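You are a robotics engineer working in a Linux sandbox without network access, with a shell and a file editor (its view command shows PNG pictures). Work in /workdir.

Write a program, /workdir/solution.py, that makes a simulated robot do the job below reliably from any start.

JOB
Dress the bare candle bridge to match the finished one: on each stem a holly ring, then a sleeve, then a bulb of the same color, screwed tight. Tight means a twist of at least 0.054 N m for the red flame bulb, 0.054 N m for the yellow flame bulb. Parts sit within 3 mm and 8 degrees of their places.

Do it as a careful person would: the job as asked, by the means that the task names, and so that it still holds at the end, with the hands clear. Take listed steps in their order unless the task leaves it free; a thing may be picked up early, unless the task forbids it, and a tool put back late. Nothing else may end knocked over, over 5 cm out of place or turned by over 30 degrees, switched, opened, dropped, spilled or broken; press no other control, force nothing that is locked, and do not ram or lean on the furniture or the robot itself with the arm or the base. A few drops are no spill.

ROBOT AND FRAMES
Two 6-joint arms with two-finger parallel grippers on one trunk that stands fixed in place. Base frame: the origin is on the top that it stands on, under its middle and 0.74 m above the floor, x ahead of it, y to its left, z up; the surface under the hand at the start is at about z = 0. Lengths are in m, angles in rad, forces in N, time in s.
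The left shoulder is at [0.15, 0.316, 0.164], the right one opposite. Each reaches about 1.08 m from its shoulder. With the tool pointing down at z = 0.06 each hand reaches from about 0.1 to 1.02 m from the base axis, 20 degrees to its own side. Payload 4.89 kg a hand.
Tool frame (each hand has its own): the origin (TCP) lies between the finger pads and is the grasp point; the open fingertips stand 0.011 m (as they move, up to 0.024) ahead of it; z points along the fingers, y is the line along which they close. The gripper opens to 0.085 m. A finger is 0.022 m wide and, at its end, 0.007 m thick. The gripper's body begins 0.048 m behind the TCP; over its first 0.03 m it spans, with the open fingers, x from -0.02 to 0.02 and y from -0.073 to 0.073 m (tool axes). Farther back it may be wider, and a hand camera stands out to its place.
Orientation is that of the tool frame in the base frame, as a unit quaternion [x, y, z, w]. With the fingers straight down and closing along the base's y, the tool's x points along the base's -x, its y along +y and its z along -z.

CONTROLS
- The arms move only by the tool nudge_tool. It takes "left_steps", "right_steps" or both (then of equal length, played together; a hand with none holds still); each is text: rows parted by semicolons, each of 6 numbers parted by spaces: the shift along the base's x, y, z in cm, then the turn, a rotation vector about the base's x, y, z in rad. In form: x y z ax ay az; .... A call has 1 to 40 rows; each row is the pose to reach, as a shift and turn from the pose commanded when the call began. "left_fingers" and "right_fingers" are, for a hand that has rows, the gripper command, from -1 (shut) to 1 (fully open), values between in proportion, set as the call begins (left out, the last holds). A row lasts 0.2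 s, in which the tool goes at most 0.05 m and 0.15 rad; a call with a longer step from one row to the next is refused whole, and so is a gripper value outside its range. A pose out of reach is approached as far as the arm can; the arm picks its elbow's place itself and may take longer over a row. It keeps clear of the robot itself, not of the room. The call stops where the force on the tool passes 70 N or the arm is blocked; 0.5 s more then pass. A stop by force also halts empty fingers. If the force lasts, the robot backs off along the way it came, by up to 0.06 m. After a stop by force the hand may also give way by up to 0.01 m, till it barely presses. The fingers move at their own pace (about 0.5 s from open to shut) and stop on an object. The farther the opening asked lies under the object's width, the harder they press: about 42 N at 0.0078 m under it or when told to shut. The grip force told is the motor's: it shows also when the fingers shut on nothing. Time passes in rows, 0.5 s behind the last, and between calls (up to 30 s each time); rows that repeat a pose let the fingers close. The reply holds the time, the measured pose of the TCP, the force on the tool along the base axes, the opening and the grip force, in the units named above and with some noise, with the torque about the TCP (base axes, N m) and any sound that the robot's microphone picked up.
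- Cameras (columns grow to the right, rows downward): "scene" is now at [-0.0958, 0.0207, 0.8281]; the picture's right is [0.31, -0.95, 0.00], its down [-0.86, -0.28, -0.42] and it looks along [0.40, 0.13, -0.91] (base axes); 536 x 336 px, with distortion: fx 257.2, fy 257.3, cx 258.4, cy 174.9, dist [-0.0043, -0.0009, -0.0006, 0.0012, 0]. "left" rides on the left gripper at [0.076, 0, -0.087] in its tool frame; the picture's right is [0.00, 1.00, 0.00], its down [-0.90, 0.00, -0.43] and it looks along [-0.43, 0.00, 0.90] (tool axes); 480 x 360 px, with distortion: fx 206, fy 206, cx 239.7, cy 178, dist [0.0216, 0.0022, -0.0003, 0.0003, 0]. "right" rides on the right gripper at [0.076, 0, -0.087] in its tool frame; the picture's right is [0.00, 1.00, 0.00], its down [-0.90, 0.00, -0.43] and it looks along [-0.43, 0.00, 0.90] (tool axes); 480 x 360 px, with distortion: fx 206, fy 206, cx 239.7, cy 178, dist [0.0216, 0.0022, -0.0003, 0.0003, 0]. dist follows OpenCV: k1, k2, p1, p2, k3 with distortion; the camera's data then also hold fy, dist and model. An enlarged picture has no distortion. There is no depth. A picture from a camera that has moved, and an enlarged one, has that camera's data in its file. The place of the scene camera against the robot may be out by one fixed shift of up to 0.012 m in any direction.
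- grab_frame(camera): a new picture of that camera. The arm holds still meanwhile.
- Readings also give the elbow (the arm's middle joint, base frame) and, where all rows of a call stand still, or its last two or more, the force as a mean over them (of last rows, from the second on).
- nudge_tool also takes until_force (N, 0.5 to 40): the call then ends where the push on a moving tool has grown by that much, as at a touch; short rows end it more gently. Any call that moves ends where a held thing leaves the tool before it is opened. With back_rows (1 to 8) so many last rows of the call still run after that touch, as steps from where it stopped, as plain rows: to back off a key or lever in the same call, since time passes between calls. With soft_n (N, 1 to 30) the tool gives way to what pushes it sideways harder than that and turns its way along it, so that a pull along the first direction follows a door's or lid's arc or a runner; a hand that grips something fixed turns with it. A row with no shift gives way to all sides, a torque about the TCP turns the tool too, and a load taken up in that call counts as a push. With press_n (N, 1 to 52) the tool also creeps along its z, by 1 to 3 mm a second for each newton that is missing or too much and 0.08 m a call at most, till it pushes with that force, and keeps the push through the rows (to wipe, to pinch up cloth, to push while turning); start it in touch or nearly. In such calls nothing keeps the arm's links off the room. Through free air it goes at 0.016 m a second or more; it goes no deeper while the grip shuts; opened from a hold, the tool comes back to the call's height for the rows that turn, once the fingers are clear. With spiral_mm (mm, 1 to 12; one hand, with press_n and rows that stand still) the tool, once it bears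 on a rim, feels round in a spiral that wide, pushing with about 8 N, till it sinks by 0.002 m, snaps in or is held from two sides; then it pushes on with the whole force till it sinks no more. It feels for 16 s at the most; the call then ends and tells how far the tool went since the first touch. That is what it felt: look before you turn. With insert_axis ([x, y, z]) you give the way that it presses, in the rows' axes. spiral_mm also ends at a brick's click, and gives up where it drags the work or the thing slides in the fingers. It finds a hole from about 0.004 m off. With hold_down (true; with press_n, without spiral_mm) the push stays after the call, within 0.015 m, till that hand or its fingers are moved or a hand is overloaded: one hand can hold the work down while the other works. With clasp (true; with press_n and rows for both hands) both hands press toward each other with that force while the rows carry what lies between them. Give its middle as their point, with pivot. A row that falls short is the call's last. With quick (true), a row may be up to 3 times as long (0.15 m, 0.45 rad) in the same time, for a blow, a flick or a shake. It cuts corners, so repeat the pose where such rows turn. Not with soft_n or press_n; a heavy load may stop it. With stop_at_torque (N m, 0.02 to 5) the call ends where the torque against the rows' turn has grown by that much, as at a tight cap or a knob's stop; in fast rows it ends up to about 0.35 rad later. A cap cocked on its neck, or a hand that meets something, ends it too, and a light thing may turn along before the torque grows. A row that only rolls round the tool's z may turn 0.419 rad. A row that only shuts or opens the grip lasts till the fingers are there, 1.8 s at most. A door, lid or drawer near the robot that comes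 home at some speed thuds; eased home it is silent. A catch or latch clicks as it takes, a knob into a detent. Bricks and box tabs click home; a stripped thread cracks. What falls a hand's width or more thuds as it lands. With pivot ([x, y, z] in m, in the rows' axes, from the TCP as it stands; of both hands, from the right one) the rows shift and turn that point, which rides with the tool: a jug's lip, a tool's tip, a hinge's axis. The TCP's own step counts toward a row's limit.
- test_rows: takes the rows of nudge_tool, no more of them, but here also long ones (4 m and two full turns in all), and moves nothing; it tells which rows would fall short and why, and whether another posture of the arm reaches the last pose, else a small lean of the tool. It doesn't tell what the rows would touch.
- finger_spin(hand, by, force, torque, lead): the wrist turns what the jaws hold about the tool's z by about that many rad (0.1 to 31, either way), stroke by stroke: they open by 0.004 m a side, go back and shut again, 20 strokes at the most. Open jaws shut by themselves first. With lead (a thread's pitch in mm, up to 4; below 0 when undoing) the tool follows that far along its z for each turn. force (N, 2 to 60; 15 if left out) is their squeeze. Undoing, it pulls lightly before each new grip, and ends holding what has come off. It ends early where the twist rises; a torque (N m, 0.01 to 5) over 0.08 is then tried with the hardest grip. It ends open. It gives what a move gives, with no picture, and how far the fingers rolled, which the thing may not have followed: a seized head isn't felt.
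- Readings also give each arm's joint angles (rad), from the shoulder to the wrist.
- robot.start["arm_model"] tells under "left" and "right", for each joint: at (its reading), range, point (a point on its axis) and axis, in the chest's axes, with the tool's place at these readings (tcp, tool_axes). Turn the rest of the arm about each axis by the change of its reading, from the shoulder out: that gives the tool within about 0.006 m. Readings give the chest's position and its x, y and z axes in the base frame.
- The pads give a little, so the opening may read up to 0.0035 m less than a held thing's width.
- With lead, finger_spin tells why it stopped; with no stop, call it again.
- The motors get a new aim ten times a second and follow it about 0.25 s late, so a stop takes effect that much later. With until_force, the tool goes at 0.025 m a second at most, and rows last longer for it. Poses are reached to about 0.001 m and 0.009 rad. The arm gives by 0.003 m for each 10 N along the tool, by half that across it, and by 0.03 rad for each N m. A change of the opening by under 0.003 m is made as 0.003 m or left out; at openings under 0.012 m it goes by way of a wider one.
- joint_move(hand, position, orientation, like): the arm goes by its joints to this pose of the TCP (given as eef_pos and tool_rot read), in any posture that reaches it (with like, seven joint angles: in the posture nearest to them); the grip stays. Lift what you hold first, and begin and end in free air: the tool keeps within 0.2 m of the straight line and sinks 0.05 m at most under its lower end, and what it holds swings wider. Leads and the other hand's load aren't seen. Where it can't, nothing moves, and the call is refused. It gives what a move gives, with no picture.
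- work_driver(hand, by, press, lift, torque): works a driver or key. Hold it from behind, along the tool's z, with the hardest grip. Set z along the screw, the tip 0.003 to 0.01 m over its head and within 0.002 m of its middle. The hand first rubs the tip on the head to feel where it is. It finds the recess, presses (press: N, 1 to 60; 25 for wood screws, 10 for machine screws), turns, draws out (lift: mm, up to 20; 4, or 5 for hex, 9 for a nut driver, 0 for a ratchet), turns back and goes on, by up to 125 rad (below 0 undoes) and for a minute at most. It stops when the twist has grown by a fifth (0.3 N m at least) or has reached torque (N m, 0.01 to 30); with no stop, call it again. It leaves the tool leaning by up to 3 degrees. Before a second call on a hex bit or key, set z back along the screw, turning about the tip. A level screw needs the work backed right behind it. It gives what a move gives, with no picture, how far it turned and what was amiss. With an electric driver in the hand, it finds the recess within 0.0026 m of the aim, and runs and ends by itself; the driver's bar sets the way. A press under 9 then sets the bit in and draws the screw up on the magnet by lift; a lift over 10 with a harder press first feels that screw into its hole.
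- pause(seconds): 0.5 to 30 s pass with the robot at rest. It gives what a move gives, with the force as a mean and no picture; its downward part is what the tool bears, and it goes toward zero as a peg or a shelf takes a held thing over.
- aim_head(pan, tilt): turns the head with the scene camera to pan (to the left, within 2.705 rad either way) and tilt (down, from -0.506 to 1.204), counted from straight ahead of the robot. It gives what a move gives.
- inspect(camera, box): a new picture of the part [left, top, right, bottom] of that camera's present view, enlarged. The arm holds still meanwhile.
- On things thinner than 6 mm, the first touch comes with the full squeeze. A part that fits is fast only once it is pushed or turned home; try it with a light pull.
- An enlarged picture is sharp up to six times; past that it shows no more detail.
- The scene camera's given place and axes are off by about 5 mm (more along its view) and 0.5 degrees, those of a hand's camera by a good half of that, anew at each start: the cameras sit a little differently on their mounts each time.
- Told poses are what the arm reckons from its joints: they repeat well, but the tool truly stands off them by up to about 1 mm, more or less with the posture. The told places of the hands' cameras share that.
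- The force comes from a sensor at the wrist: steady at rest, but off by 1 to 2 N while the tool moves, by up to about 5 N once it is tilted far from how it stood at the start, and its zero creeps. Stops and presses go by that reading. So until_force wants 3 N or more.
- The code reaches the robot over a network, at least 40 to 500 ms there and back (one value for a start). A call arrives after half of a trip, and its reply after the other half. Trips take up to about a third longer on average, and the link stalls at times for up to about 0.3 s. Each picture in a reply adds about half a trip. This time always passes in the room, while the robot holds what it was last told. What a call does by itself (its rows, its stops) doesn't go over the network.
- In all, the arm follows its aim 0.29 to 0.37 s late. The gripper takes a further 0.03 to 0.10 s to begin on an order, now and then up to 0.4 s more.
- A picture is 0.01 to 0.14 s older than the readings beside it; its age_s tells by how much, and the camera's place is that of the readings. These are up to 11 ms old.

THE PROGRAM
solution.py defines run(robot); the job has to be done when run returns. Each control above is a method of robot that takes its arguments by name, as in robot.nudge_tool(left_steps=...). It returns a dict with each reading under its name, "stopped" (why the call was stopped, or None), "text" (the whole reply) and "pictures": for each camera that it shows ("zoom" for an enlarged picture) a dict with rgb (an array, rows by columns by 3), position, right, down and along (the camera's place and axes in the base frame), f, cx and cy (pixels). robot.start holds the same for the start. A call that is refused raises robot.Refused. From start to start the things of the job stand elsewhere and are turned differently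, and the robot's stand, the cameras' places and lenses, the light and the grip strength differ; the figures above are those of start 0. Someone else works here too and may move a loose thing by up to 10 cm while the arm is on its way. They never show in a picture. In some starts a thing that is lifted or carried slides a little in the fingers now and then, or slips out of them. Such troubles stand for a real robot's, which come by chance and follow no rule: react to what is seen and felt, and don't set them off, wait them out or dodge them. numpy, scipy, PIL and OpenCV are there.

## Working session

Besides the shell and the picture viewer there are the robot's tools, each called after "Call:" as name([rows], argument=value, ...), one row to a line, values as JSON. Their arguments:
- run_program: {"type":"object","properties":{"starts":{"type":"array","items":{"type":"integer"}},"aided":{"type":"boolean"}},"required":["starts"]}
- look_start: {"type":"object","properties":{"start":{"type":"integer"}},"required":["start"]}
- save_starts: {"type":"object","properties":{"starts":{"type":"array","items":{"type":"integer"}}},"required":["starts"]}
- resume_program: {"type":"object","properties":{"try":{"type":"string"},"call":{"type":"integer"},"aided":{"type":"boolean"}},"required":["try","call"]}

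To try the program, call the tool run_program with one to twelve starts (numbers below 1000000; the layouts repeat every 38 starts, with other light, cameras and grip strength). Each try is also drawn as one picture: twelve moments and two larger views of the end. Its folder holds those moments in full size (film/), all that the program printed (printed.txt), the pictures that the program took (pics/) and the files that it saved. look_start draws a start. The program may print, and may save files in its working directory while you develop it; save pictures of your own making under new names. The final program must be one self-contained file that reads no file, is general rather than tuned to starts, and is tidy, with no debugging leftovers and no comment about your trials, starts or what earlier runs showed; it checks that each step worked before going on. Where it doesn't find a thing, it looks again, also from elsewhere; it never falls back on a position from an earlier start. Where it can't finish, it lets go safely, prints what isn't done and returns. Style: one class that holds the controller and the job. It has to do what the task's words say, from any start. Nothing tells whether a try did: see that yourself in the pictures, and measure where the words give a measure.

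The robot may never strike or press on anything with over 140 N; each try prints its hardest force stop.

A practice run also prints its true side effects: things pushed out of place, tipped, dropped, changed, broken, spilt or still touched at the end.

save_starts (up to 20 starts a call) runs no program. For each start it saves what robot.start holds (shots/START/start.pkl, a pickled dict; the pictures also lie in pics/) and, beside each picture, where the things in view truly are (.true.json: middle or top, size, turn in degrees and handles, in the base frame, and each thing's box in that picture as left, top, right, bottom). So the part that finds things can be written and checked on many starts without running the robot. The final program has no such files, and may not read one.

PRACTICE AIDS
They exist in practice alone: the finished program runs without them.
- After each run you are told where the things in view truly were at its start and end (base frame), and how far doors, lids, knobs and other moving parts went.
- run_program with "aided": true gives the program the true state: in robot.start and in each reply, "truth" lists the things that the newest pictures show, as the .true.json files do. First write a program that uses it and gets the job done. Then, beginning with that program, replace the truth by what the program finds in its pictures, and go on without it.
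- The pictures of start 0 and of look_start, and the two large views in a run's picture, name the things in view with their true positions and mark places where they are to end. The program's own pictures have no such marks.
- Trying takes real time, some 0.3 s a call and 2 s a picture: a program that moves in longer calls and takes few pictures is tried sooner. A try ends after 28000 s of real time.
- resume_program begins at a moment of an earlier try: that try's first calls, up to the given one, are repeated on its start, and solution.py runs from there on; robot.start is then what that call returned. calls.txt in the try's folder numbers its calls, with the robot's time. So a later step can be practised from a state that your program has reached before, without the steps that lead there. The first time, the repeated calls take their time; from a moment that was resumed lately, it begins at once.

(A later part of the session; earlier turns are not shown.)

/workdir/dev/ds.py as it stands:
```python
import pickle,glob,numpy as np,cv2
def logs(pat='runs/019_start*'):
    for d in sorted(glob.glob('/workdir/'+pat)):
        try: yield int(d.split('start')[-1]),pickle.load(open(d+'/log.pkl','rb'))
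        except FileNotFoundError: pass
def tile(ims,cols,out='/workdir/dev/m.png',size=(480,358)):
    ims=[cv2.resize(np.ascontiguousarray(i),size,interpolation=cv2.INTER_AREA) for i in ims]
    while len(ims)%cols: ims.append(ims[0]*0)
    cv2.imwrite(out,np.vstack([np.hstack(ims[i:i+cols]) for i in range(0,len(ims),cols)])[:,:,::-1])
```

```bash
cd /workdir; cat src/p7_job.py; cat dev/log.py; cat dev/lg.py; cat dev/mk.sh
```

```text
    # ------------------------------------------------------------ planning

    def open_stems(self, kind):
        """The stems that are to get this kind of part next, the low ones first."""
        return [i for i in (0, 2, 1) if len(self.bare.fitted[i]) == KINDS.index(kind)]

    def stems_for(self, thing):
        return [i for i in self.open_stems(thing.kind)
                if abs(seated(self.bare, i, thing.kind).length - thing.length) < 0.005
                and thing.colour in (None, self.colours[i])]

    def stem_poses(self, hand, held, index):
        """Tool poses that hold a part at the mouth of a stem, and those with room, the best first."""
        top = stem_top(self.bare, index)
        places, axes = poses_for(held, top + held.length / 2 * UP)
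        depth = THREAD_START if held.kind == "bulb" else top[2] - seated(self.bare, index, held.kind).foot[2]
        lifts = (-depth, 0.04, -depth / 2, 0.0)
        order = self.ranked(hand, places, axes, OPEN_GAP[held.kind], lifts)
        seen = self.ranked(hand, self.past(held, places, axes), axes, HELD_GAP[held.kind], load=thing_balls(held))
        return places, axes, [i for i in order if i in seen]

    @staticmethod
    def past(held, places, axes):
        over, back = LOOK_PAST[held.kind]
        return places + over * UP - back * unit(axes[..., 2] * [1, 1, 0])

    def plan(self, thing):
        """The most useful way to take a part: a hand, grasps in order, and the stem if it is in reach."""
        grasps, plans = grasps_of(thing), []
        for hand in (self.hand, OTHER[self.hand]):
            order = self.ranked(hand, grasps.places, grasps.axes, OPEN_GAP[thing.kind], APPROACH,
                                grasps.penalty, without=thing)
            for i in [i for i in order if grasps.uses[i] == TO_STEM][:4]:
                held = as_held(thing, grasps.places[i], grasps.axes[i])
                for index in self.stems_for(thing):
                    if len(self.stem_poses(hand, held, index)[2]) > 1:
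                        order = [i] + [j for j in order if grasps.uses[j] == TO_STEM and j != i]
                        return Rec(hand=hand, order=order, use=TO_STEM, stem=index)
            for use, fitting in ((TO_STAND, [i for i in order if grasps.uses[i] == TO_STAND]), (TO_MOVE, order)):
                if fitting:
                    plans.append(Rec(hand=hand, order=fitting, use=use, stem=None))
        return max(plans, key=lambda plan: plan.use, default=None)

    def choose(self, kind):
        """The part to take next, with its plan; it may be one that lies in the way."""
        wanted = [thing for thing in self.parts if thing.kind == kind]
        fitting = [thing for thing in wanted if self.stems_for(thing)]
        options = [(thing, plan) for thing in fitting or wanted if (plan := self.plan(thing))]
        if options:
            return max(options, key=lambda o: (o[0].score > 0.3, o[1].stem != 1, o[1].use, o[1].hand == self.hand))
        for blocked in fitting:
            for thing in sorted(self.parts, key=lambda t: np.linalg.norm(middle(t) - middle(blocked)))[1:]:
                near = distance_between(thing_balls(thing), thing_balls(blocked)) < 0.05
                if near and (plan := self.plan(thing)):
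                    return thing, plan
        self.outdated = True
        raise Failed(f"no {kind} that is still needed was found within reach")

    # ------------------------------------------------------------ handling parts

    def forget(self, thing):
        self.parts = [other for other in self.parts if other is not thing]

    def examine(self, thing):
        """Looks at a part and its neighbours from above, and measures it closely."""
        self.look_round(middle(thing))
        near = [other for other in self.parts
                if other.kind == thing.kind and np.linalg.norm((middle(other) - middle(thing))[:2]) < 0.03]
        if not near:
            raise Failed(f"the {thing.kind} is no longer where it was")
        guess = min(near, key=lambda other: np.linalg.norm(middle(other) - middle(thing)))
        view = self.close_up(guess, 0.02)
        thing = grounded(view, measure_loose(view, guess))
        self.forget(guess)
        if thing.score < 0.4:
            raise Failed(f"what looked like a {thing.kind} is none")
        self.parts.append(thing)
        return thing

    def pick(self, thing, order):
        """Takes a part with the first of these grasps that can be reached, and lifts it."""
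        grasps = grasps_of(thing)
        i = self.go_to_any(grasps.places + 0.1 * UP, grasps.axes, order, OPEN_GAP[thing.kind])
        self.slide(grasps.places[i] + 0.045 * UP, grasps.axes[i])
        view = self.close_up(thing)
        seen = grounded(view, measure_loose(view, thing, 0.002, sure=True))
        if seen.score < 0.4:
            raise Failed(f"the {thing.kind} is no longer where it was")
        grasps = grasps_of(seen)
        self.slide(grasps.places[i] + 0.012 * UP, grasps.axes[i], shift=0.02, until_force=10)
        self.feel(grasps.places[i], grasps.axes[i], shift=0.006, until_force=8)
        if self.pose()[0][2] > grasps.places[i][2] + 0.003:
            raise Failed(f"the fingers met something beside the {thing.kind}")
        self.set_fingers(SHUT_GAP[thing.kind])
        self.forget(thing)
        place, axes = self.pose()
        self.held = changed(as_held(seen, place, axes), up=axes[2], origin=middle(seen))
        self.check_grip()
        self.rise(0.015, shift=0.01)
        self.rise(0.085)
        self.measure_held()

    def check_grip(self):
        kind = self.held.kind
        if self.gap() < SHUT_GAP[kind] + 0.0012:
            self.held, self.outdated = None, True
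            raise Failed(f"the {kind} is not in the fingers")

    def measure_held(self):
        """Looks how the part lies between the fingers now."""
        self.check_grip()
        view = self.close_up(moved(self.held, *self.pose()), 0.008)
        seen = moved(self.held, view.tool_place, view.tool_axes)
        for _ in range(3):
            guess, seen = seen, measure_held(view, seen)
            if np.linalg.norm(seen.foot - guess.foot) < 0.0015:
                break
        if seen.score < 0.3:
            raise Failed(f"the {seen.kind} could not be made out in the fingers")
        self.held = as_held(seen, view.tool_place, view.tool_axes)

    def release(self):
        """Opens the fingers; returns the part where it is left."""
        thing = moved(self.held, *self.pose())
        self.set_fingers(OPEN_GAP[thing.kind])
        self.held = None
        return thing

    def free_spots(self, near):
        """Places on the table with room round them, the nearest first."""
        x, y = np.mgrid[0.15:self.wall - 0.15:0.035, -0.42:0.43:0.035]
        spots = np.column_stack([x.ravel(), y.ravel(), np.zeros(x.size)])
        cloud = np.vstack([self.scene(self.hand).things] + [balls(SHOULDER[hand], 0.12) for hand in HANDS])
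        room = (np.linalg.norm(spots[:, None, :2] - cloud[:, :2], axis=-1) - cloud[:, 3]).min(1)
        cost = np.linalg.norm(spots - near, axis=1) - 6 * np.minimum(room, 0.09)
        return [spots[i] for i in np.argsort(cost) if room[i] > 0.05]

    def set_down(self, upright):
        """Puts the held part on a free spot, if possible one from which it can go to its stem."""
        held = self.held
        height = held.length / 2 if upright else BULB_RADIUS
        up = held.axis if upright else unit(held.up - (held.up @ held.axis) * held.axis)
        options = []
        for spot in self.free_spots(held.origin)[:30]:
            places, axes = poses_for(held, spot + height * UP, up)
            for i in self.ranked(self.hand, places, axes, OPEN_GAP[held.kind], APPROACH)[:1 if upright else 12:2]:
                plan = self.plan(moved(held, places[i], axes[i]))
                options.append((plan.use if plan else -1, spot, places[i], axes[i]))
            best = TO_STAND if held.kind == "sleeve" and not upright else TO_STEM
            if options and (max(o[0] for o in options) >= best or not self.stems_for(held)):
                break
        if not options:
            raise Failed(f"there is no free spot for the {held.kind}")
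        _, spot, place, axes = max(options, key=lambda option: option[0])
        self.travel(inverse_kinematics(self.hand, place + 0.1 * UP, axes))
        self.measure_held()
        held = self.held
        up = held.axis if upright else unit(held.up - (held.up @ held.axis) * held.axis)
        axes = turn_between(axes @ up, UP) @ axes
        place = spot + height * UP - axes @ middle(held)
        self.slide(place + 0.012 * UP, axes, shift=0.025, until_force=8)
        self.feel(place - 0.004 * UP, axes, shift=0.002, until_force=3)
        self.parts.append(changed(self.release(), score=0.5))
        self.rise(0.1)

    # ------------------------------------------------------------ dressing a stem

    def locate_stem(self, index):
        top = stem_top(self.bare, index)
        socket = measure_socket(self.zoom(top, 0.018), top)
        if socket.score < 0.45:
            self.outdated = True
            raise Failed("the stem is no longer where it was")
        self.bare.foot = self.bare.foot + socket.foot - top
        return socket.foot

    def enter(self, index):
        """Brings the lower end of the held part onto a stem, or into its socket."""
        places, axes, order = self.stem_poses(self.hand, self.held, index)
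        self.go_to_any(self.past(self.held, places, axes), axes, order)
        for attempt in range(4):
            self.measure_held()
            top, axes = self.locate_stem(index), self.pose()[1]
            axes = turn_between(axes @ self.held.axis, UP) @ axes
            mouth = top - axes @ self.held.foot
            self.slide(mouth + 0.012 * UP, axes, shift=0.02)
            self.slide(mouth + 0.003 * UP, axes)
            self.feel(mouth - 0.01 * UP, axes, shift=0.002, until_force=6)
            self.check_grip()
            if self.pose()[0][2] < mouth[2] - 0.0025:
                return mouth
            self.slide(mouth + 0.012 * UP, axes)
            self.slide(self.past(self.held, mouth, axes), axes)
        raise Failed(f"the {self.held.kind} does not go onto its stem")

    def slip_on(self, index):
        """Puts the held ring or sleeve over a stem and down to its seat."""
        mouth = self.enter(index)
        seat = seated(self.bare, index, self.held.kind)
        place = mouth - (STEM_TOPS[index] - seat.foot[2]) * UP
        if not self.feel(place + 0.008 * UP, shift=0.005, until_force=10):
            self.feel(place - 0.003 * UP, shift=0.002, until_force=5)
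        thing = self.release()
        self.bare.fitted[index].append(thing.kind)
        self.slide(mouth + 0.03 * UP if thing.kind == "ring" else place + 0.04 * UP)
        seen = measure_fitted(self.close_up(seat), changed(seat, mark=unit(thing.mark * [1, 1, 0])))
        if seen.score < 0.4 or abs(seen.foot[2] - seat.foot[2]) > 0.003:
            print(f"The {thing.kind} on stem {index + 1} does not seem to sit right.")

    def roll(self, angle):
        place, axes = self.pose()
        self.follow(np.array([place] * 3), np.array([axes @ turn(angle * UP)] * 3))
        return self.reading[f"{self.hand}_torque"][2]

    def screw_in(self, index):
        """Stands the held bulb in a socket, takes it from above and screws it tight."""
        self.enter(index)
        bulb = self.release()
        self.parts.append(bulb)
        place, axes = self.pose()
        self.slide(place - 0.04 * axes[:, 2] + 0.015 * UP, shift=0.02)
        top = stem_top(self.bare, index)
        axes = np.array([tool_down(yaw) for yaw in YAWS])
        places = np.tile(top + 0.038 * UP, (len(YAWS), 1))
        roll = np.nan_to_num(inverse_kinematics(self.hand, places, axes)[:, 5])
        order = self.ranked(self.hand, places, axes, OPEN_GAP["bulb"], (-0.01, 0.02, 0.06), np.abs(roll), bulb)
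        i = self.go_to_any(places + 0.06 * UP, axes, order)
        seen = measure_fitted(self.close_up(bulb), part("bulb", top - THREAD_START * UP))
        self.forget(bulb)
        if seen.score < 0.4 or seen.axis[2] < np.cos(0.2):
            self.outdated = True
            raise Failed("the bulb does not stand in its socket")
        self.bare.fitted[index].append("bulb")
        self.slide(places[i], axes[i], shift=0.015, until_force=8)
        for angle in (10.0, 10.0, 6.0):
            reply = self.call("finger_spin", hand=self.hand, by=angle, torque=0.07, lead=1000 * THREAD_PITCH)
            if "twist" in reply["text"]:
                break
        slack = self.roll(0)
        self.set_fingers(SHUT_GAP["bulb"])
        twist = 0
        for _ in range(25):
            twist = self.roll(0.04) - slack
            if twist > TWIST_WANTED:
                break
        self.set_fingers(OPEN_GAP["bulb"])
        self.slide(places[i] + 0.06 * UP, axes[i])
        seat = seated(self.bare, index, "bulb")
        seen = measure_fitted(self.close_up(seat), seat)
        print(f"Bulb {index + 1}: twist {twist:.3f} N m, {1000 * (seen.foot - seat.foot)[2]:+.1f} mm from its seat.")

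    # ------------------------------------------------------------ the job

    def step(self, kind):
        """Takes one part a stage nearer to its stem."""
        thing, plan = self.choose(kind)
        self.use(plan.hand)
        thing = self.examine(thing)
        plan = self.plan(thing)
        if not plan:
            raise Failed(f"there is no room to take the {thing.kind}")
        self.use(plan.hand)
        self.pick(thing, plan.order)
        if plan.use != TO_STEM:
            self.set_down(plan.use == TO_STAND or not is_lying(thing))
        elif thing.kind == "bulb":
            self.screw_in(plan.stem)
        else:
            self.slip_on(plan.stem)

    def recover(self):
        """Frees the working hand and takes it up out of the way."""
        if self.held:
            self.check_grip()
            self.set_down(abs(self.held.up @ self.held.axis) > 0.7)
        height = self.pose()[0][2]
        if height < 0.16:
            self.set_fingers(max(self.gap(), 0.033))
            self.rise(min(0.1, 0.2 - height))

    def missing(self):
        fitted = self.bare.fitted if self.bare else [[]] * 3
        return [(kind, index) for kind in KINDS for index in range(3) if kind not in fitted[index]]

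    def run(self):
        failures = 0
        for _ in range(40):
            if not self.missing() or failures > 7:
                break
            try:
                if self.outdated:
                    self.recover()
                    self.survey()
                for hand in (self.hand, OTHER[self.hand]):
                    if not self.mount[hand].any():
                        self.use(hand)
                        self.calibrate()
                self.recover()
                self.step(self.missing()[0][0])
            except Failed as failure:
                print(f"Trying again: {failure}.")
                failures += 1
        try:
            self.recover()
            self.park()
        except Failed as failure:
            print(f"The hand could not be taken away: {failure}.")
        for kind, index in self.missing():
            print(f"Not done: the {kind} on stem {index + 1}.")


def run(robot):
    BridgeDresser(robot).run()
# DEV
import pickle,sys,traceback,time
np.set_printoptions(precision=4,suppress=True,linewidth=200)
_LOG=open('log.txt','w'); _PICS=[]; _FITS=[]; _E=[]
def note(*a): print('%6.1f'%_E[0].reading['time_s'],*a,file=_LOG,flush=True)
def mm(v): return np.round(1000*np.asarray(v),1).tolist()
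_print=print
def print(*a,**k):
    if 'file' in k: return _print(*a,**k)
    _print(*a); note('PRINT',*a)
def _wrap(name):
    f=globals()[name]
    def g(view,thing,*a,**k):
        out=f(view,thing,*a,**k); who=sys._getframe(1).f_code.co_name
        if who!='find_parts':
            t0=part('socket',thing) if name=='measure_socket' else thing
            _FITS.append(dict(fn=name,who=who,pic=view.index,before=vars(t0),after=vars(out),args=(a,k)))
            if who!='calibrate':
                R=view.tool_axes.T if name=='measure_held' else np.eye(3)
                note('  fit',who,out.kind,'pic',view.index,'score %.2f'%out.score,'at',mm(middle(out)),'dfoot',mm(R@(out.foot-t0.foot)),'daxis %.1f'%np.degrees(np.arccos(np.clip(out.axis@t0.axis,-1,1))),'z %.3f'%out.axis[2])
        return out
    globals()[name]=g
for _n in('measure_loose','measure_held','measure_socket','measure_fitted'): _wrap(_n)
class Exp(BridgeDresser):
    n=0
    def call(s,control,**a):
        r=super().call(control,**a); s.n+=1; h=s.hand
        extra=[x for x in r['text'].split('\n') if x and not x.startswith(('left_','right_','chest','head','time_s','right joint','left joint'))] if control!='inspect' else []
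        if control!='inspect' and (extra or 'until_force' in a or sys._getframe(2).f_code.co_name in('roll','set_fingers')):
            who=[f.name for f in traceback.extract_stack() if f.name not in('follow','feel','slide','call','g','rise')][-1]
            note('  #%d'%s.n,who,'p',mm(s.pose()[0]),'F',np.round(r[h+'_wrist_force'],1).tolist(),'Tz',r[h+'_torque'][2],'gap',r[h+'_finger_gap'],*extra)
        return r
    def picture(s,box):
        v=super().picture(box); v.index=len(_PICS); p=dict(v.picture); p['rgb']=cv2.imencode('.png',p['rgb'])[1]
        _PICS.append(dict(pic=p,mount=s.mount[s.hand],hand=s.hand,q={h:s.joints(h) for h in HANDS},gap=s.gap(),wide=tuple(box)==WIDE_BOX,t=s.reading['time_s'],offset=s.offset[s.hand]))
        return v
def _trace(name):
    f=getattr(BridgeDresser,name)
    def g(s,*a,**k):
        note('#%d'%s.n,name,s.hand,*[x if not isinstance(x,Rec) else (x.kind,x.colour,x.length,mm(middle(x)),x.axis.round(2).tolist()) for x in a if not isinstance(x,list)])
        out=f(s,*a,**k)
        if name=='survey':
            note('  bare',mm(s.bare.foot),round(s.bare.yaw,2),round(s.bare.score,2),'fin',mm(s.finished.foot),round(s.finished.score,2),s.colours,'boards',len(s.boards))
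            for x in s.parts: note('  part',x.kind,x.colour,x.length,mm(middle(x)),x.axis.round(2).tolist(),round(x.score,2))
        if name=='calibrate': note('  mount',mm(s.mount[s.hand]),'bare',mm(s.bare.foot))
        if name=='enter': note('  depth',mm(out[2]-s.pose()[0][2]))
        return out
    setattr(Exp,name,g)
for _n in('survey','calibrate','examine','pick','set_down','enter','slip_on','screw_in'): _trace(_n)
def run(robot):
    e=Exp(robot); _E.append(e)
    try: e.run()
    except Exception: print(traceback.format_exc())
    note('END cpu',time.process_time())
    pickle.dump(dict(pics=_PICS,fits=_FITS),open('log.pkl','wb'))
# load a logged run for offline work
import sys,time,glob,pickle
exec(open('/workdir/dev/ds.py').read())
exec(''.join(open('/workdir/src/'+f).read() for f in['p1_shapes.py','p2_arm.py','p3_view.py','p4_find.py','p4b_measure.py','p4c_grasp.py']))
np.set_printoptions(precision=4,suppress=True,linewidth=200)
def runs(pat):
    for d in sorted(glob.glob('/workdir/runs/'+pat)):
        try: yield d.split('/')[-1],pickle.load(open(d+'/log.pkl','rb'))
        except FileNotFoundError: pass
def view(L,i,mount=None):
    e=L['pics'][i]; p=dict(e['pic']); p['rgb']=cv2.imdecode(p['rgb'],1); return make_view(p,e['mount'] if mount is None else mount)
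def drawn(v,t,txt=''):
    im=v.rgb.copy()
    if t is not None:
        for p in project(v,edges_of(v,t)[0])[::2]: cv2.circle(im,tuple(int(round(np.clip(a,-999,999)*8)) for a in p),6,(0,255,255),-1,cv2.LINE_AA,3)
    cv2.putText(im,txt,(3,20),0,0.7,(0,0,255),2); return im
def refit(L,f):
    v=view(L,f['pic']); t=Rec(**f['before']); a,k=f['args']
    return v,globals()[f['fn']](v,t.foot if f['fn']=='measure_socket' else t,*a,**k)
if __name__=='__main__' and sys.argv[0].endswith('lg.py'):
    (n,L),=runs(sys.argv[1]); F={f['pic']:f for f in L['fits']}; ims=[]
    for i in map(int,sys.argv[2:]):
        f=F.get(i); ims.append(drawn(view(L,i),f and Rec(**f['after']),'%d %s'%(i,'%s %.2f'%(f['who'],f['after']['score']) if f else '')))
    tile(ims,min(4,len(ims)))
cd /workdir; cat src/p1_shapes.py src/p2_arm.py src/p3_view.py src/p4_find.py src/p4b_measure.py src/p4c_grasp.py src/p5_motion.py src/p6_look.py src/p7_job.py "$@" > solution.py
```

```bash
cd /workdir; kill -INT 3334; sleep 2; cat /tmp/fake.txt | cut -c1-220 | tail -70; cat dev/fake.py
```

```text
# kinematic stand-in with truth-based perception: catches typos and planning gaps
import numpy as np,pickle,sys,json,time,traceback
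exec(open('/workdir/solution.py').read().split('# DEV')[0])
def world(n,rng):
    T={}
    for c in('scene','left','right'):
        for t in json.load(open(f'/workdir/shots/{n}/pics/000_{c}.true.json'))['things']: T[t['name'],tuple(t['centre'])]=t
    F=[];P=[]
    for t in T.values():
        nm=t['name']; c=np.array(t['centre']); y=np.radians(t['yaw'])
        if 'bridge' in nm: F.append(fixture('bridge',[*c[:2],y],score=1,fin='fin' in nm))
        elif 'board' in nm or 'holder' in nm: F.append(fixture('board',[*c[:2],y],score=1))
    for t in sorted(T.values(),key=lambda t:t['tilt']):
        nm=t['name']; c=np.array(t['centre']); L=t['size'][2]
        if 'bridge' in nm or 'board' in nm or 'holder' in nm: continue
        kind='ring' if 'ring' in nm else 'sleeve' if 'sleeve' in nm else 'bulb'; cl=np.vstack([outline_balls(x) for x in F+P])
        opts=[part(kind,c-ax*L/2,ax,length=L,colour=nm.split()[0] if kind=='bulb' else None,score=1) for ax in([UP] if t['tilt']<45 else level(rng.uniform(0,7,30)))]
        P.append(max(opts,key=lambda p:min(0,distance_between(thing_balls(p),cl))))
    want=[('ring',0.012,None)]*3+[('sleeve',SHORT,None)]*2+[('sleeve',TALL,None),('bulb',0.057,'yellow')]+[('bulb',0.057,'red')]*2
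    for p in P: want.remove(next(w for w in want if w[0]==p.kind and abs(w[1]-p.length)<0.002 and w[2]==p.colour))
    for k,L,c in want:
        cl=np.vstack([outline_balls(x) for x in F+P]+[TRUNK]+[balls(SHOULDER[h]*[1,1,0],0.12) for h in HANDS])
        while True:
            p=part(k,[rng.uniform(0.1,0.45),rng.uniform(-0.4,0.4),0.011*(k=='bulb')],level(rng.uniform(0,7)) if k=='bulb' else UP,length=L,colour=c,score=1)
            if distance_between(thing_balls(p),cl)>0.01: P.append(p); break
    return F,P
class Fake:
    class Refused(Exception): pass
    def __init__(s,n,seed):
        s.start=pickle.load(open(f'/workdir/shots/{n}/start.pkl','rb')); s.r=dict(s.start); s.r['text']='twist'; s.r['stopped']=None
        s.F,s.P=world(n,np.random.default_rng(seed)); s.held=None; s.pics=0; s.picks=0
    def tool(s,h): return np.array(s.r[h+'_eef_pos']),Rotation.from_quat(s.r[h+'_tool_rot']).as_matrix()
    def nudge_tool(s,**k):
        for h in HANDS:
            if h+'_steps' in k:
                rows=np.array([[float(x) for x in r.split()] for r in k[h+'_steps'].split(';')]); assert len(rows)<=40
                d=np.diff(np.vstack([np.zeros(6),rows]),axis=0); assert np.linalg.norm(d[:,:3],axis=1).max()<5.001
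                Rs=Rotation.from_rotvec(np.vstack([np.zeros(3),rows[:,3:]])); assert (Rs[1:]*Rs[:-1].inv()).magnitude().max()<0.1501
                s.r['time_s']+=0.2*len(rows)+0.8; p0,R0=s.tool(h)
                if h+'_fingers' in k:
                    g=(k[h+'_fingers']+1)*0.0425
                    if s.held and g>HELD_GAP[s.held.kind]:
                        t=moved(s.held,p0,R0); s.held=None
                        if t.foot[2]<0.016: s.P.append(t)
                    near=[t for t in s.P if np.linalg.norm(middle(t)-p0)<0.05 and g<HELD_GAP[t.kind] and abs((middle(t)-p0)@R0[:,1])<0.003]
                    if near: s.held=as_held(near[0],p0,R0); s.P=[t for t in s.P if t is not near[0]]; s.picks+=1
                    s.r[h+'_finger_gap']=HELD_GAP[s.held.kind] if s.held else g
                p=p0+rows[-1,:3]/100; R=turn(rows[-1,3:])@R0
                if k.get('until_force')==3: p=p+0.004*UP
                q=inverse_kinematics(h,p,R)
                if not(np.all(q>JOINT_LOW-0.05) and np.all(q<JOINT_HIGH+0.05)): print('!! LIMIT',q,traceback.extract_stack()[-5].name)
                s.r[h+'_eef_pos']=p; s.r[h+'_tool_rot']=Rotation.from_matrix(R).as_quat(); s.r[h+'_joint angles']=np.insert(q,2,0)
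                s.r[h+'_torque']=[0,0,0.11*(np.abs(rows[-1,3:]).max()>0.01)]
        return dict(s.r)
    def finger_spin(s,**k): return dict(s.r)
    def inspect(s,camera,box):
        s.pics+=1; p,R=s.tool(camera); A=CAMERA_AXES@R.T; z=480/(box[2]-box[0])
        return {'pictures':{'zoom':dict(rgb=np.zeros((358,480,3),'u1'),position=p+R@CAMERA_PLACE,right=A[0],down=A[1],along=A[2],f=206*z,cx=(240-box[0])*z,cy=(178-box[1])*z)}}
ok=lambda t:changed(t,score=1)
measure_loose=measure_held=measure_fitted=lambda v,t,*a,**k:ok(t)
measure_socket=lambda v,top,*a:ok(part('socket',top+1e-6))
find_fixtures=lambda v,kind:[changed(f) for f in W.F if f.kind==kind]
holly_on=lambda v,b:b.fin
bulb_colour=lambda v,p:'yellow' if p[0,2]>0.14 else 'red'
is_gone=lambda v,t:False
def add_layers(v,h): v.shown=np.ones((358,480),'f4')*~h; return v
find_parts=lambda v:[ok(t) for t in W.P if is_in_sight(v,t)]
for a in sys.argv[1:] or ['0']:
    n=int(a); t=time.time(); W=Fake(n%38,n); run(W); print('==',n,'cpu %.0f'%(time.time()-t),'robot %.0f'%W.r['time_s'],'pics',W.pics,'picks',W.picks,flush=True)
```

```bash
cd /workdir; cut -c1-230 runs/020_start0/log.txt | head -120
```

```text
   0.0 #0 survey left
  75.4   bare [250.5, 91.5, 0.0] 1.55 0.81 fin [511.5, 120.0, 0.0] 0.7 ['red', 'yellow', 'red'] boards 5
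  75.4   part ring None 0.012 [183.6, 350.3, 6.0] [0.01, -0.0, 1.0] 0.95
  75.4   part bulb red 0.057 [287.2, -121.7, 11.0] [-0.08, -1.0, 0.0] 0.94
  75.4   part bulb red 0.057 [349.4, 12.7, 11.0] [-0.29, 0.96, 0.01] 0.92
  75.4   part ring None 0.012 [82.8, 77.2, 6.0] [0.0, 0.0, 1.0] 0.91
  75.4   part sleeve None 0.06 [22.7, 140.7, 30.0] [-0.0, 0.0, 1.0] 0.87
  75.4   part ring None 0.012 [403.7, 108.7, 6.0] [0.01, -0.0, 1.0] 0.87
  75.4   part sleeve None 0.06 [137.2, 282.7, 30.0] [0.0, 0.0, 1.0] 0.82
  75.4   part sleeve None 0.085 [403.5, 187.9, 42.5] [0.0, -0.0, 1.0] 0.79
  75.4   part bulb yellow 0.057 [123.3, -172.9, 11.0] [0.59, -0.8, -0.0] 0.74
  75.4   part sleeve None 0.06 [402.2, 169.2, 30.0] [-0.0, -0.0, 1.0] 0.59
  75.4   part sleeve None 0.085 [395.9, 205.6, 42.5] [-0.0, -0.0, 1.0] 0.48
  75.4 #24 calibrate right
 103.1   mount [-0.7, -3.4, -0.7, -1.2, 1.0, 0.3] bare [251.7, 89.7, 0.0]
 113.2 #41 calibrate left
 135.9   mount [0.1, 0.2, -4.2, 5.3, 2.5, 0.6] bare [251.4, 90.5, 0.0]
 135.9 #57 examine left ('ring', None, 0.012, [183.6, 350.3, 6.0], [0.01, -0.0, 1.0])
 140.5   fit examine ring pic 35 score 0.68 at [183.4, 350.7, 8.3] dfoot [0.3, 0.6, 2.3] daxis 0.3 z 1.000
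 140.5 #60 pick left ('ring', None, 0.012, [183.4, 350.6, 6.0], [-0.0, -0.0, 1.0])
 145.7   fit pick ring pic 36 score 0.50 at [183.3, 351.2, 8.6] dfoot [-0.1, 0.6, 2.6] daxis 0.1 z 1.000
 148.5   #64 pick p [190.1, 347.3, 36.7] F [0.5, -2.3, 0.5] Tz -0.12 gap 0.0585
 150.4   #65 pick p [189.8, 347.3, 24.0] F [0.1, -1.3, 0.8] Tz -0.07 gap 0.0585
 152.3   #66 set_fingers p [190.2, 347.2, 24.9] F [0.5, -2.2, 3.1] Tz -0.12 gap 0.0432
 152.3 PRINT Trying again: the ring is not in the fingers.
 154.1   #67 set_fingers p [190.2, 347.2, 24.9] F [0.8, -2.3, 3.1] Tz -0.11 gap 0.0432
 156.0 #68 survey left
 221.0   bare [250.5, 90.0, 0.0] 1.52 0.88 fin [510.0, 120.0, 0.0] 0.79 ['red', 'yellow', 'red'] boards 5
 221.0   part ring None 0.012 [194.5, 429.1, 6.0] [0.01, -0.0, 1.0] 0.95
 221.0   part sleeve None 0.06 [138.4, 283.7, 30.0] [0.0, 0.0, 1.0] 0.94
 221.0   part bulb red 0.057 [283.0, -122.4, 11.0] [-0.08, -1.0, -0.0] 0.9
 221.0   part bulb red 0.057 [350.6, 10.9, 11.0] [-0.29, 0.96, 0.0] 0.9
 221.0   part ring None 0.012 [83.1, 75.9, 6.0] [0.01, 0.01, 1.0] 0.9
 221.0   part ring None 0.012 [405.4, 108.6, 6.0] [0.0, -0.01, 1.0] 0.88
 221.0   part sleeve None 0.06 [22.3, 140.1, 30.0] [-0.0, -0.0, 1.0] 0.87
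 221.0   part sleeve None 0.085 [408.1, 184.2, 42.5] [-0.0, -0.0, 1.0] 0.81
 221.0   part bulb yellow 0.057 [119.6, -174.8, 11.0] [0.59, -0.81, -0.0] 0.76
 221.0 #91 examine right ('ring', None, 0.012, [194.5, 429.1, 6.0], [0.01, -0.0, 1.0])
 232.8   fit examine ring pic 48 score 0.64 at [194.5, 429.4, 8.2] dfoot [0.2, 0.5, 2.2] daxis 0.1 z 1.000
 232.8 #94 pick right ('ring', None, 0.012, [194.6, 429.4, 6.0], [-0.0, 0.0, 1.0])
 238.3   fit pick ring pic 49 score 0.43 at [194.4, 430.2, 9.1] dfoot [-0.2, 0.8, 3.1] daxis 0.2 z 1.000
 241.1   #98 pick p [201.8, 428.8, 36.0] F [0.3, 1.7, 1.2] Tz 0.14 gap 0.0581
 242.9   #99 pick p [201.9, 427.7, 24.4] F [0.7, 2.0, 1.2] Tz 0.16 gap 0.0581
 244.8   #100 set_fingers p [201.9, 427.7, 24.5] F [0.8, 1.8, 1.5] Tz 0.15 gap 0.049
 248.2   fit measure_held ring pic 50 score 0.47 at [194.3, 429.5, 108.2] dfoot [1.3, -0.2, -2.5] daxis 5.3 z 0.995
 248.2   fit measure_held ring pic 50 score 0.38 at [194.5, 429.4, 108.4] dfoot [-0.2, -0.0, -0.5] daxis 2.3 z 0.991
 248.2 #103 slip_on right 0
 248.2 #103 enter right 0
 248.2 PRINT Trying again: the right arm does not get there.
 248.2 #103 set_down right True
 256.0   fit measure_held ring pic 51 score 0.44 at [394.0, 419.9, 105.7] dfoot [-0.6, 0.3, 0.4] daxis 1.9 z 1.000
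 261.1   #106 set_down p [384.6, 417.8, 32.7] F [1.3, -0.3, 0.4] Tz 0.1 gap 0.049
 263.2   #107 set_down p [384.9, 417.9, 25.4] F [1.4, -0.6, 0.2] Tz 0.15 gap 0.049 stopped in row 7 (right hand): the force on the tool changed by as much as was asked; the commanded pose now lies on the row's line, as far along a
 265.1   #108 set_fingers p [384.9, 418.0, 25.6] F [1.5, -0.1, 0.6] Tz 0.08 gap 0.0575
 268.7   #110 set_fingers p [385.0, 418.0, 125.9] F [1.3, -0.5, 0.1] Tz 0.1 gap 0.0575
 270.4 #111 examine right ('ring', None, 0.012, [83.1, 75.9, 6.0], [0.01, 0.01, 1.0])
 274.2   fit examine ring pic 53 score 0.31 at [83.8, 75.3, 11.1] dfoot [-0.9, 0.1, 5.1] daxis 0.9 z 1.000
 274.2 PRINT Trying again: what looked like a ring is none.
 274.2 #114 examine right ('ring', None, 0.012, [405.4, 108.6, 6.0], [0.0, -0.01, 1.0])
 278.3   fit examine ring pic 55 score 0.42 at [407.3, 107.8, 11.1] dfoot [-0.5, -0.1, 5.1] daxis 0.7 z 1.000
 278.3 #117 pick right ('ring', None, 0.012, [407.3, 107.8, 11.1], [-0.01, 0.01, 1.0])
 284.6   fit pick ring pic 56 score 0.45 at [407.9, 108.5, 10.4] dfoot [0.6, 0.7, -0.7] daxis 0.4 z 1.000
 287.7   #121 pick p [404.0, 106.3, 36.8] F [1.3, 0.0, 0.3] Tz 0.06 gap 0.0575
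 289.6   #122 pick p [404.0, 106.3, 24.0] F [0.6, 0.1, 0.3] Tz 0.02 gap 0.0575
 291.5   #123 set_fingers p [404.0, 106.3, 24.0] F [0.9, 0.1, 0.4] Tz 0.03 gap 0.0493
 294.9   fit measure_held ring pic 57 score 0.41 at [407.8, 108.2, 108.4] dfoot [1.2, 0.2, -1.6] daxis 2.7 z 0.999
 294.9   fit measure_held ring pic 57 score 0.41 at [407.7, 108.1, 108.2] dfoot [-0.3, 0.0, 0.0] daxis 1.1 z 0.998
 294.9 #126 slip_on right 0
 294.9 #126 enter right 0
 294.9 PRINT Trying again: the right arm does not get there.
 294.9 #126 set_down right True
 297.0   fit measure_held ring pic 58 score 0.45 at [394.4, 104.8, 106.3] dfoot [-0.4, 0.1, 0.1] daxis 1.5 z 1.000
 302.1   #129 set_down p [390.2, 102.7, 33.7] F [0.8, -0.1, 0.4] Tz 0.06 gap 0.0493
 304.3   #130 set_down p [390.3, 103.1, 25.2] F [1.2, 0.1, 0.0] Tz 0.04 gap 0.049 stopped in row 7 (right hand): the force on the tool changed by as much as was asked; the commanded pose now lies on the row's line, as far along as
 306.2   #131 set_fingers p [390.3, 103.1, 25.3] F [1.0, 0.3, 0.4] Tz 0.03 gap 0.0581
 309.8   #133 set_fingers p [390.2, 102.9, 125.2] F [1.0, 0.0, 0.3] Tz 0.05 gap 0.0581
 311.6 #134 examine right ('ring', None, 0.012, [395.3, 105.7, 9.2], [-0.0, 0.0, 1.0])
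 313.9   fit examine ring pic 60 score 0.33 at [395.5, 104.8, 10.3] dfoot [0.1, -0.1, 4.3] daxis 0.8 z 1.000
 313.9 PRINT Trying again: what looked like a ring is none.
 313.9 #137 examine right ('ring', None, 0.012, [394.9, 420.1, 10.7], [-0.0, 0.0, 1.0])
 318.1   fit examine ring pic 62 score 0.35 at [395.5, 420.2, 10.5] dfoot [0.0, 0.0, 4.5] daxis 0.8 z 1.000
 318.1 PRINT Trying again: what looked like a ring is none.
 318.1 PRINT Trying again: no ring that is still needed was found within reach.
 318.1 #140 survey right
 383.9   bare [250.5, 90.0, 0.0] 1.55 0.88 fin [511.5, 120.0, 0.0] 0.78 ['red', 'yellow', 'red'] boards 3
 383.9   part ring None 0.012 [396.5, 420.8, 6.0] [0.0, -0.01, 1.0] 0.94
 383.9   part bulb red 0.057 [350.7, 10.6, 11.0] [-0.29, 0.96, 0.0] 0.94
 383.9   part ring None 0.012 [83.0, 75.7, 6.0] [0.01, 0.0, 1.0] 0.92
 383.9   part sleeve None 0.06 [24.3, 139.9, 39.5] [-0.0, 0.0, 1.0] 0.9
 383.9   part ring None 0.012 [396.7, 105.4, 6.0] [-0.0, 0.0, 1.0] 0.88
 383.9   part bulb yellow 0.057 [120.8, -174.0, 11.0] [0.59, -0.81, -0.0] 0.87
 383.9   part bulb red 0.057 [283.9, -121.8, 11.0] [-0.08, -1.0, -0.0] 0.84
 383.9   part sleeve None 0.085 [408.5, 184.7, 42.5] [-0.0, 0.0, 1.0] 0.83
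 383.9   part sleeve None 0.06 [138.2, 283.4, 30.0] [0.0, 0.0, 1.0] 0.8
 383.9   part sleeve None 0.085 [390.3, 208.6, 56.2] [-0.0, 0.0, 1.0] 0.47
 383.9 #163 examine left ('ring', None, 0.012, [396.5, 420.8, 6.0], [0.0, -0.01, 1.0])
 391.8   fit examine ring pic 74 score 0.34 at [394.7, 421.1, 11.3] dfoot [-0.1, 1.2, 5.3] daxis 0.8 z 1.000
 391.8 PRINT Trying again: what looked like a ring is none.
 398.8 PRINT Not done: the ring on stem 1.
 398.8 PRINT Not done: the ring on stem 2.
 398.8 PRINT Not done: the ring on stem 3.
 398.8 PRINT Not done: the sleeve on stem 1.
 398.8 PRINT Not done: the sleeve on stem 2.
 398.8 PRINT Not done: the sleeve on stem 3.
 398.8 PRINT Not done: the bulb on stem 1.
 398.8 PRINT Not done: the bulb on stem 2.
 398.8 PRINT Not done: the bulb on stem 3.
 398.8 END cpu 27.055840694
```

```bash
cd /workdir; ps aux | grep fake | head -3; kill 3334; sh dev/mk.sh; (timeout 100 python3 -c "
import faulthandler,sys; faulthandler.dump_traceback_later(60,exit=True)
sys.argv=['x','2']; exec(open('dev/fake.py').read())" 2>&1 | cut -c1-200 | tail -30)
```

```text
agent     3767  0.0  0.0   4320  2644 ?        S    02:28   0:00 grep fake
Bulb 1: twist 0.110 N m, +0.0 mm from its seat.
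Bulb 2: twist 0.110 N m, +0.0 mm from its seat.
Trying again: no bulb that is still needed was found within reach.
Trying again: no bulb that is still needed was found within reach.
Trying again: no bulb that is still needed was found within reach.
Trying again: no bulb that is still needed was found within reach.
Trying again: no bulb that is still needed was found within reach.
Trying again: no bulb that is still needed was found within reach.
Trying again: no bulb that is still needed was found within reach.
Trying again: no bulb that is still needed was found within reach.
Not done: the bulb on stem 3.
== 2 cpu 19 robot 683 pics 167 picks 9
```

```bash
cd /workdir; sleep 1; cat /tmp/fake.txt | cut -c1-200 | uniq -c | tail -80; cat dev/lay.txt | head -40 | cut -c1-250
```

```text
      8 Trying again: no bulb that is still needed was found within reach.
      1 Not done: the bulb on stem 3.
      1 == 2 cpu 18 robot 683 pics 167 picks 9
      1 Not done: the ring on stem 2.
      1 Not done: the sleeve on stem 1.
      1 Not done: the sleeve on stem 2.
      1 Not done: the sleeve on stem 3.
      1 Not done: the bulb on stem 1.
      1 Not done: the bulb on stem 2.
      1 Not done: the bulb on stem 3.
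      1 == 3 cpu 342 robot 1188 pics 238 picks 40
      1 == 4 cpu 22 robot 548 pics 115 picks 12
      1 Not done: the ring on stem 2.
      1 Not done: the sleeve on stem 1.
      1 Not done: the sleeve on stem 2.
      1 Not done: the sleeve on stem 3.
      1 Not done: the bulb on stem 1.
      1 Not done: the bulb on stem 2.
      1 Not done: the bulb on stem 3.
      1 == 5 cpu 327 robot 1185 pics 238 picks 40
      1 == 6 cpu 9 robot 540 pics 110 picks 11
      1 Not done: the ring on stem 2.
      1 Not done: the sleeve on stem 1.
      1 Not done: the sleeve on stem 2.
      1 Not done: the sleeve on stem 3.
      1 Not done: the bulb on stem 1.
      1 Not done: the bulb on stem 2.
      1 Not done: the bulb on stem 3.
      1 == 7 cpu 366 robot 1189 pics 238 picks 40
      1 Not done: the ring on stem 2.
      1 Not done: the sleeve on stem 1.
      1 Not done: the sleeve on stem 2.
      1 Not done: the sleeve on stem 3.
      1 Not done: the bulb on stem 1.
      1 Not done: the bulb on stem 2.
      1 Not done: the bulb on stem 3.
      1 == 8 cpu 331 robot 1194 pics 238 picks 40
      1 == 9 cpu 9 robot 537 pics 115 picks 12
      1 Not done: the ring on stem 2.
      1 Not done: the sleeve on stem 1.
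      1 Not done: the sleeve on stem 2.
      1 Not done: the sleeve on stem 3.
      1 Not done: the bulb on stem 1.
      1 Not done: the bulb on stem 2.
      1 Not done: the bulb on stem 3.
      1 == 10 cpu 417 robot 1203 pics 238 picks 40
      1 Not done: the ring on stem 2.
      1 Not done: the sleeve on stem 1.
      1 Not done: the sleeve on stem 2.
      1 Not done: the sleeve on stem 3.
      1 Not done: the bulb on stem 1.
      1 Not done: the bulb on stem 2.
      1 Not done: the bulb on stem 3.
      1 == 11 cpu 348 robot 1186 pics 238 picks 40
== 0 [0.4382, 0.5691, 0.35] [0.3854, 0.0509, 0.3146] [0.311, 1.133] [-0.0001, -0.0001, 0.164] [-0.0958  0.0207  0.8281]
    bare candle bridge [0.252, 0.09, 0.071] [0.25, 0.072, 0.142] -92.0 0 [0.0, 0.142] 
    bulb holder [0.21, -0.14, 0.01] [0.16, 0.05, 0.02] -90.0 0 [0.0, 0.02] 
    finished candle bridge [0.51, 0.12, 0.093] [0.25, 0.072, 0.186] -90.0 0 [0.0, 0.186] 
    holly ring [0.084, 0.076, 0.006] [0.05, 0.05, 0.012] -19.0 0 [0.0, 0.012] 
    holly ring [0.183, 0.35, 0.006] [0.05, 0.05, 0.012] 178.0 0 [0.0, 0.012] 
    holly ring [0.407, 0.108, 0.006] [0.05, 0.05, 0.012] -20.0 0 [0.0, 0.012] 
    peg board [0.28, 0.38, 0.013] [0.16, 0.056, 0.026] -90.0 0 [0.0, 0.026] 
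    red flame bulb [0.283, -0.122, 0.011] [0.022, 0.022, 0.057] 86.0 90 [0.0, 0.022] 
    red flame bulb [0.352, 0.011, 0.011] [0.022, 0.022, 0.057] -163.0 90 [-0.003, 0.024] 
    short candle sleeve [0.023, 0.139, 0.03] [0.024, 0.024, 0.06] -35.0 0 [0.0, 0.06] 
    short candle sleeve [0.139, 0.284, 0.03] [0.024, 0.024, 0.06] 103.0 0 [0.0, 0.06] 
    tall candle sleeve [0.407, 0.183, 0.043] [0.024, 0.024, 0.085] 55.0 0 [0.0, 0.085] 
    yellow flame bulb [0.12, -0.174, 0.011] [0.022, 0.022, 0.057] 127.0 90 [0.0, 0.022] 
== 1 [0.5871, 0.5104, 0.2681] [0.561, -0.0253, 0.3125] [0.119, 1.129] [-0.0002, -0.0001, 0.1639] [-0.0928  0.008   0.8282]
    bare candle bridge [0.24, -0.019, 0.071] [0.25, 0.072, 0.142] -144.0 0 [0.0, 0.142] 
    finished candle bridge [0.61, -0.03, 0.093] [0.25, 0.072, 0.186] -90.0 0 [0.0, 0.186] 
    holly ring [0.292, 0.186, 0.006] [0.05, 0.05, 0.012] -76.0 0 [0.0, 0.012] 
    holly ring [0.458, -0.022, 0.006] [0.05, 0.05, 0.012] 164.0 0 [0.0, 0.012] 
    holly ring [0.474, 0.351, 0.006] [0.05, 0.05, 0.012] -20.0 0 [0.0, 0.012] 
    peg board [0.38, 0.23, 0.013] [0.16, 0.056, 0.026] -90.0 0 [0.0, 0.026] 
    red flame bulb [0.096, -0.235, 0.011] [0.022, 0.022, 0.057] 99.0 90 [0.0, 0.022] 
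    red flame bulb [0.275, -0.177, 0.011] [0.022, 0.022, 0.057] 160.0 90 [-0.003, 0.024] 
    short candle sleeve [0.134, 0.224, 0.03] [0.024, 0.024, 0.06] -53.0 0 [0.0, 0.06] 
    short candle sleeve [0.522, 0.073, 0.03] [0.024, 0.024, 0.06] -21.0 0 [0.0, 0.06] 
    tall candle sleeve [0.308, 0.346, 0.043] [0.024, 0.024, 0.085] -126.0 0 [0.0, 0.085] 
    yellow flame bulb [0.376, -0.117, 0.011] [0.022, 0.022, 0.057] 92.0 90 [0.0, 0.022] 
== 2 [0.6321, 0.1971, 0.2623] [0.5583, -0.2408, 0.29] [-0.11, 1.063] [0.0001, 0.0001, 0.1639] [-0.0873 -0.008   0.833 ]
    bare candle bridge [0.258, -0.137, 0.071] [0.25, 0.072, 0.142] 172.0 0 [0.0, 0.142] 
    bulb holder [0.269, -0.321, 0.01] [0.16, 0.05, 0.02] -114.0 0 [0.0, 0.02] 
    finished candle bridge [0.61, -0.08, 0.093] [0.25, 0.072, 0.186] -90.0 0 [0.0, 0.186] 
    holly ring [0.272, 0.183, 0.006] [0.05, 0.05, 0.012] -23.0 0 [0.0, 0.012] 
    holly ring [0.358, 0.325, 0.006] [0.05, 0.05, 0.012] -132.0 0 [0.0, 0.012] 
    holly ring [0.528, 0.227, 0.006] [0.05, 0.05, 0.012] 76.0 0 [0.0, 0.012] 
    peg board [0.38, 0.18, 0.013] [0.16, 0.056, 0.026] -90.0 0 [0.0, 0.026] 
    red flame bulb [0.242, -0.266, 0.011] [0.022, 0.022, 0.057] -164.0 90 [-0.003, 0.024] 
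    red flame bulb [0.41, -0.452, 0.011] [0.022, 0.022, 0.057] -140.0 90 [0.0, 0.022] 
    short candle sleeve [0.201, 0.025, 0.03] [0.024, 0.024, 0.06] 145.0 0 [0.0, 0.06] 
    short candle sleeve [0.455, 0.132, 0.03] [0.024, 0.024, 0.06] 116.0 0 [0.0, 0.06] 
    tall candle sleeve [0.331, 0.349, 0.043] [0.024, 0.024, 0.085] -85.0 0 [0.0, 0.085] 
```

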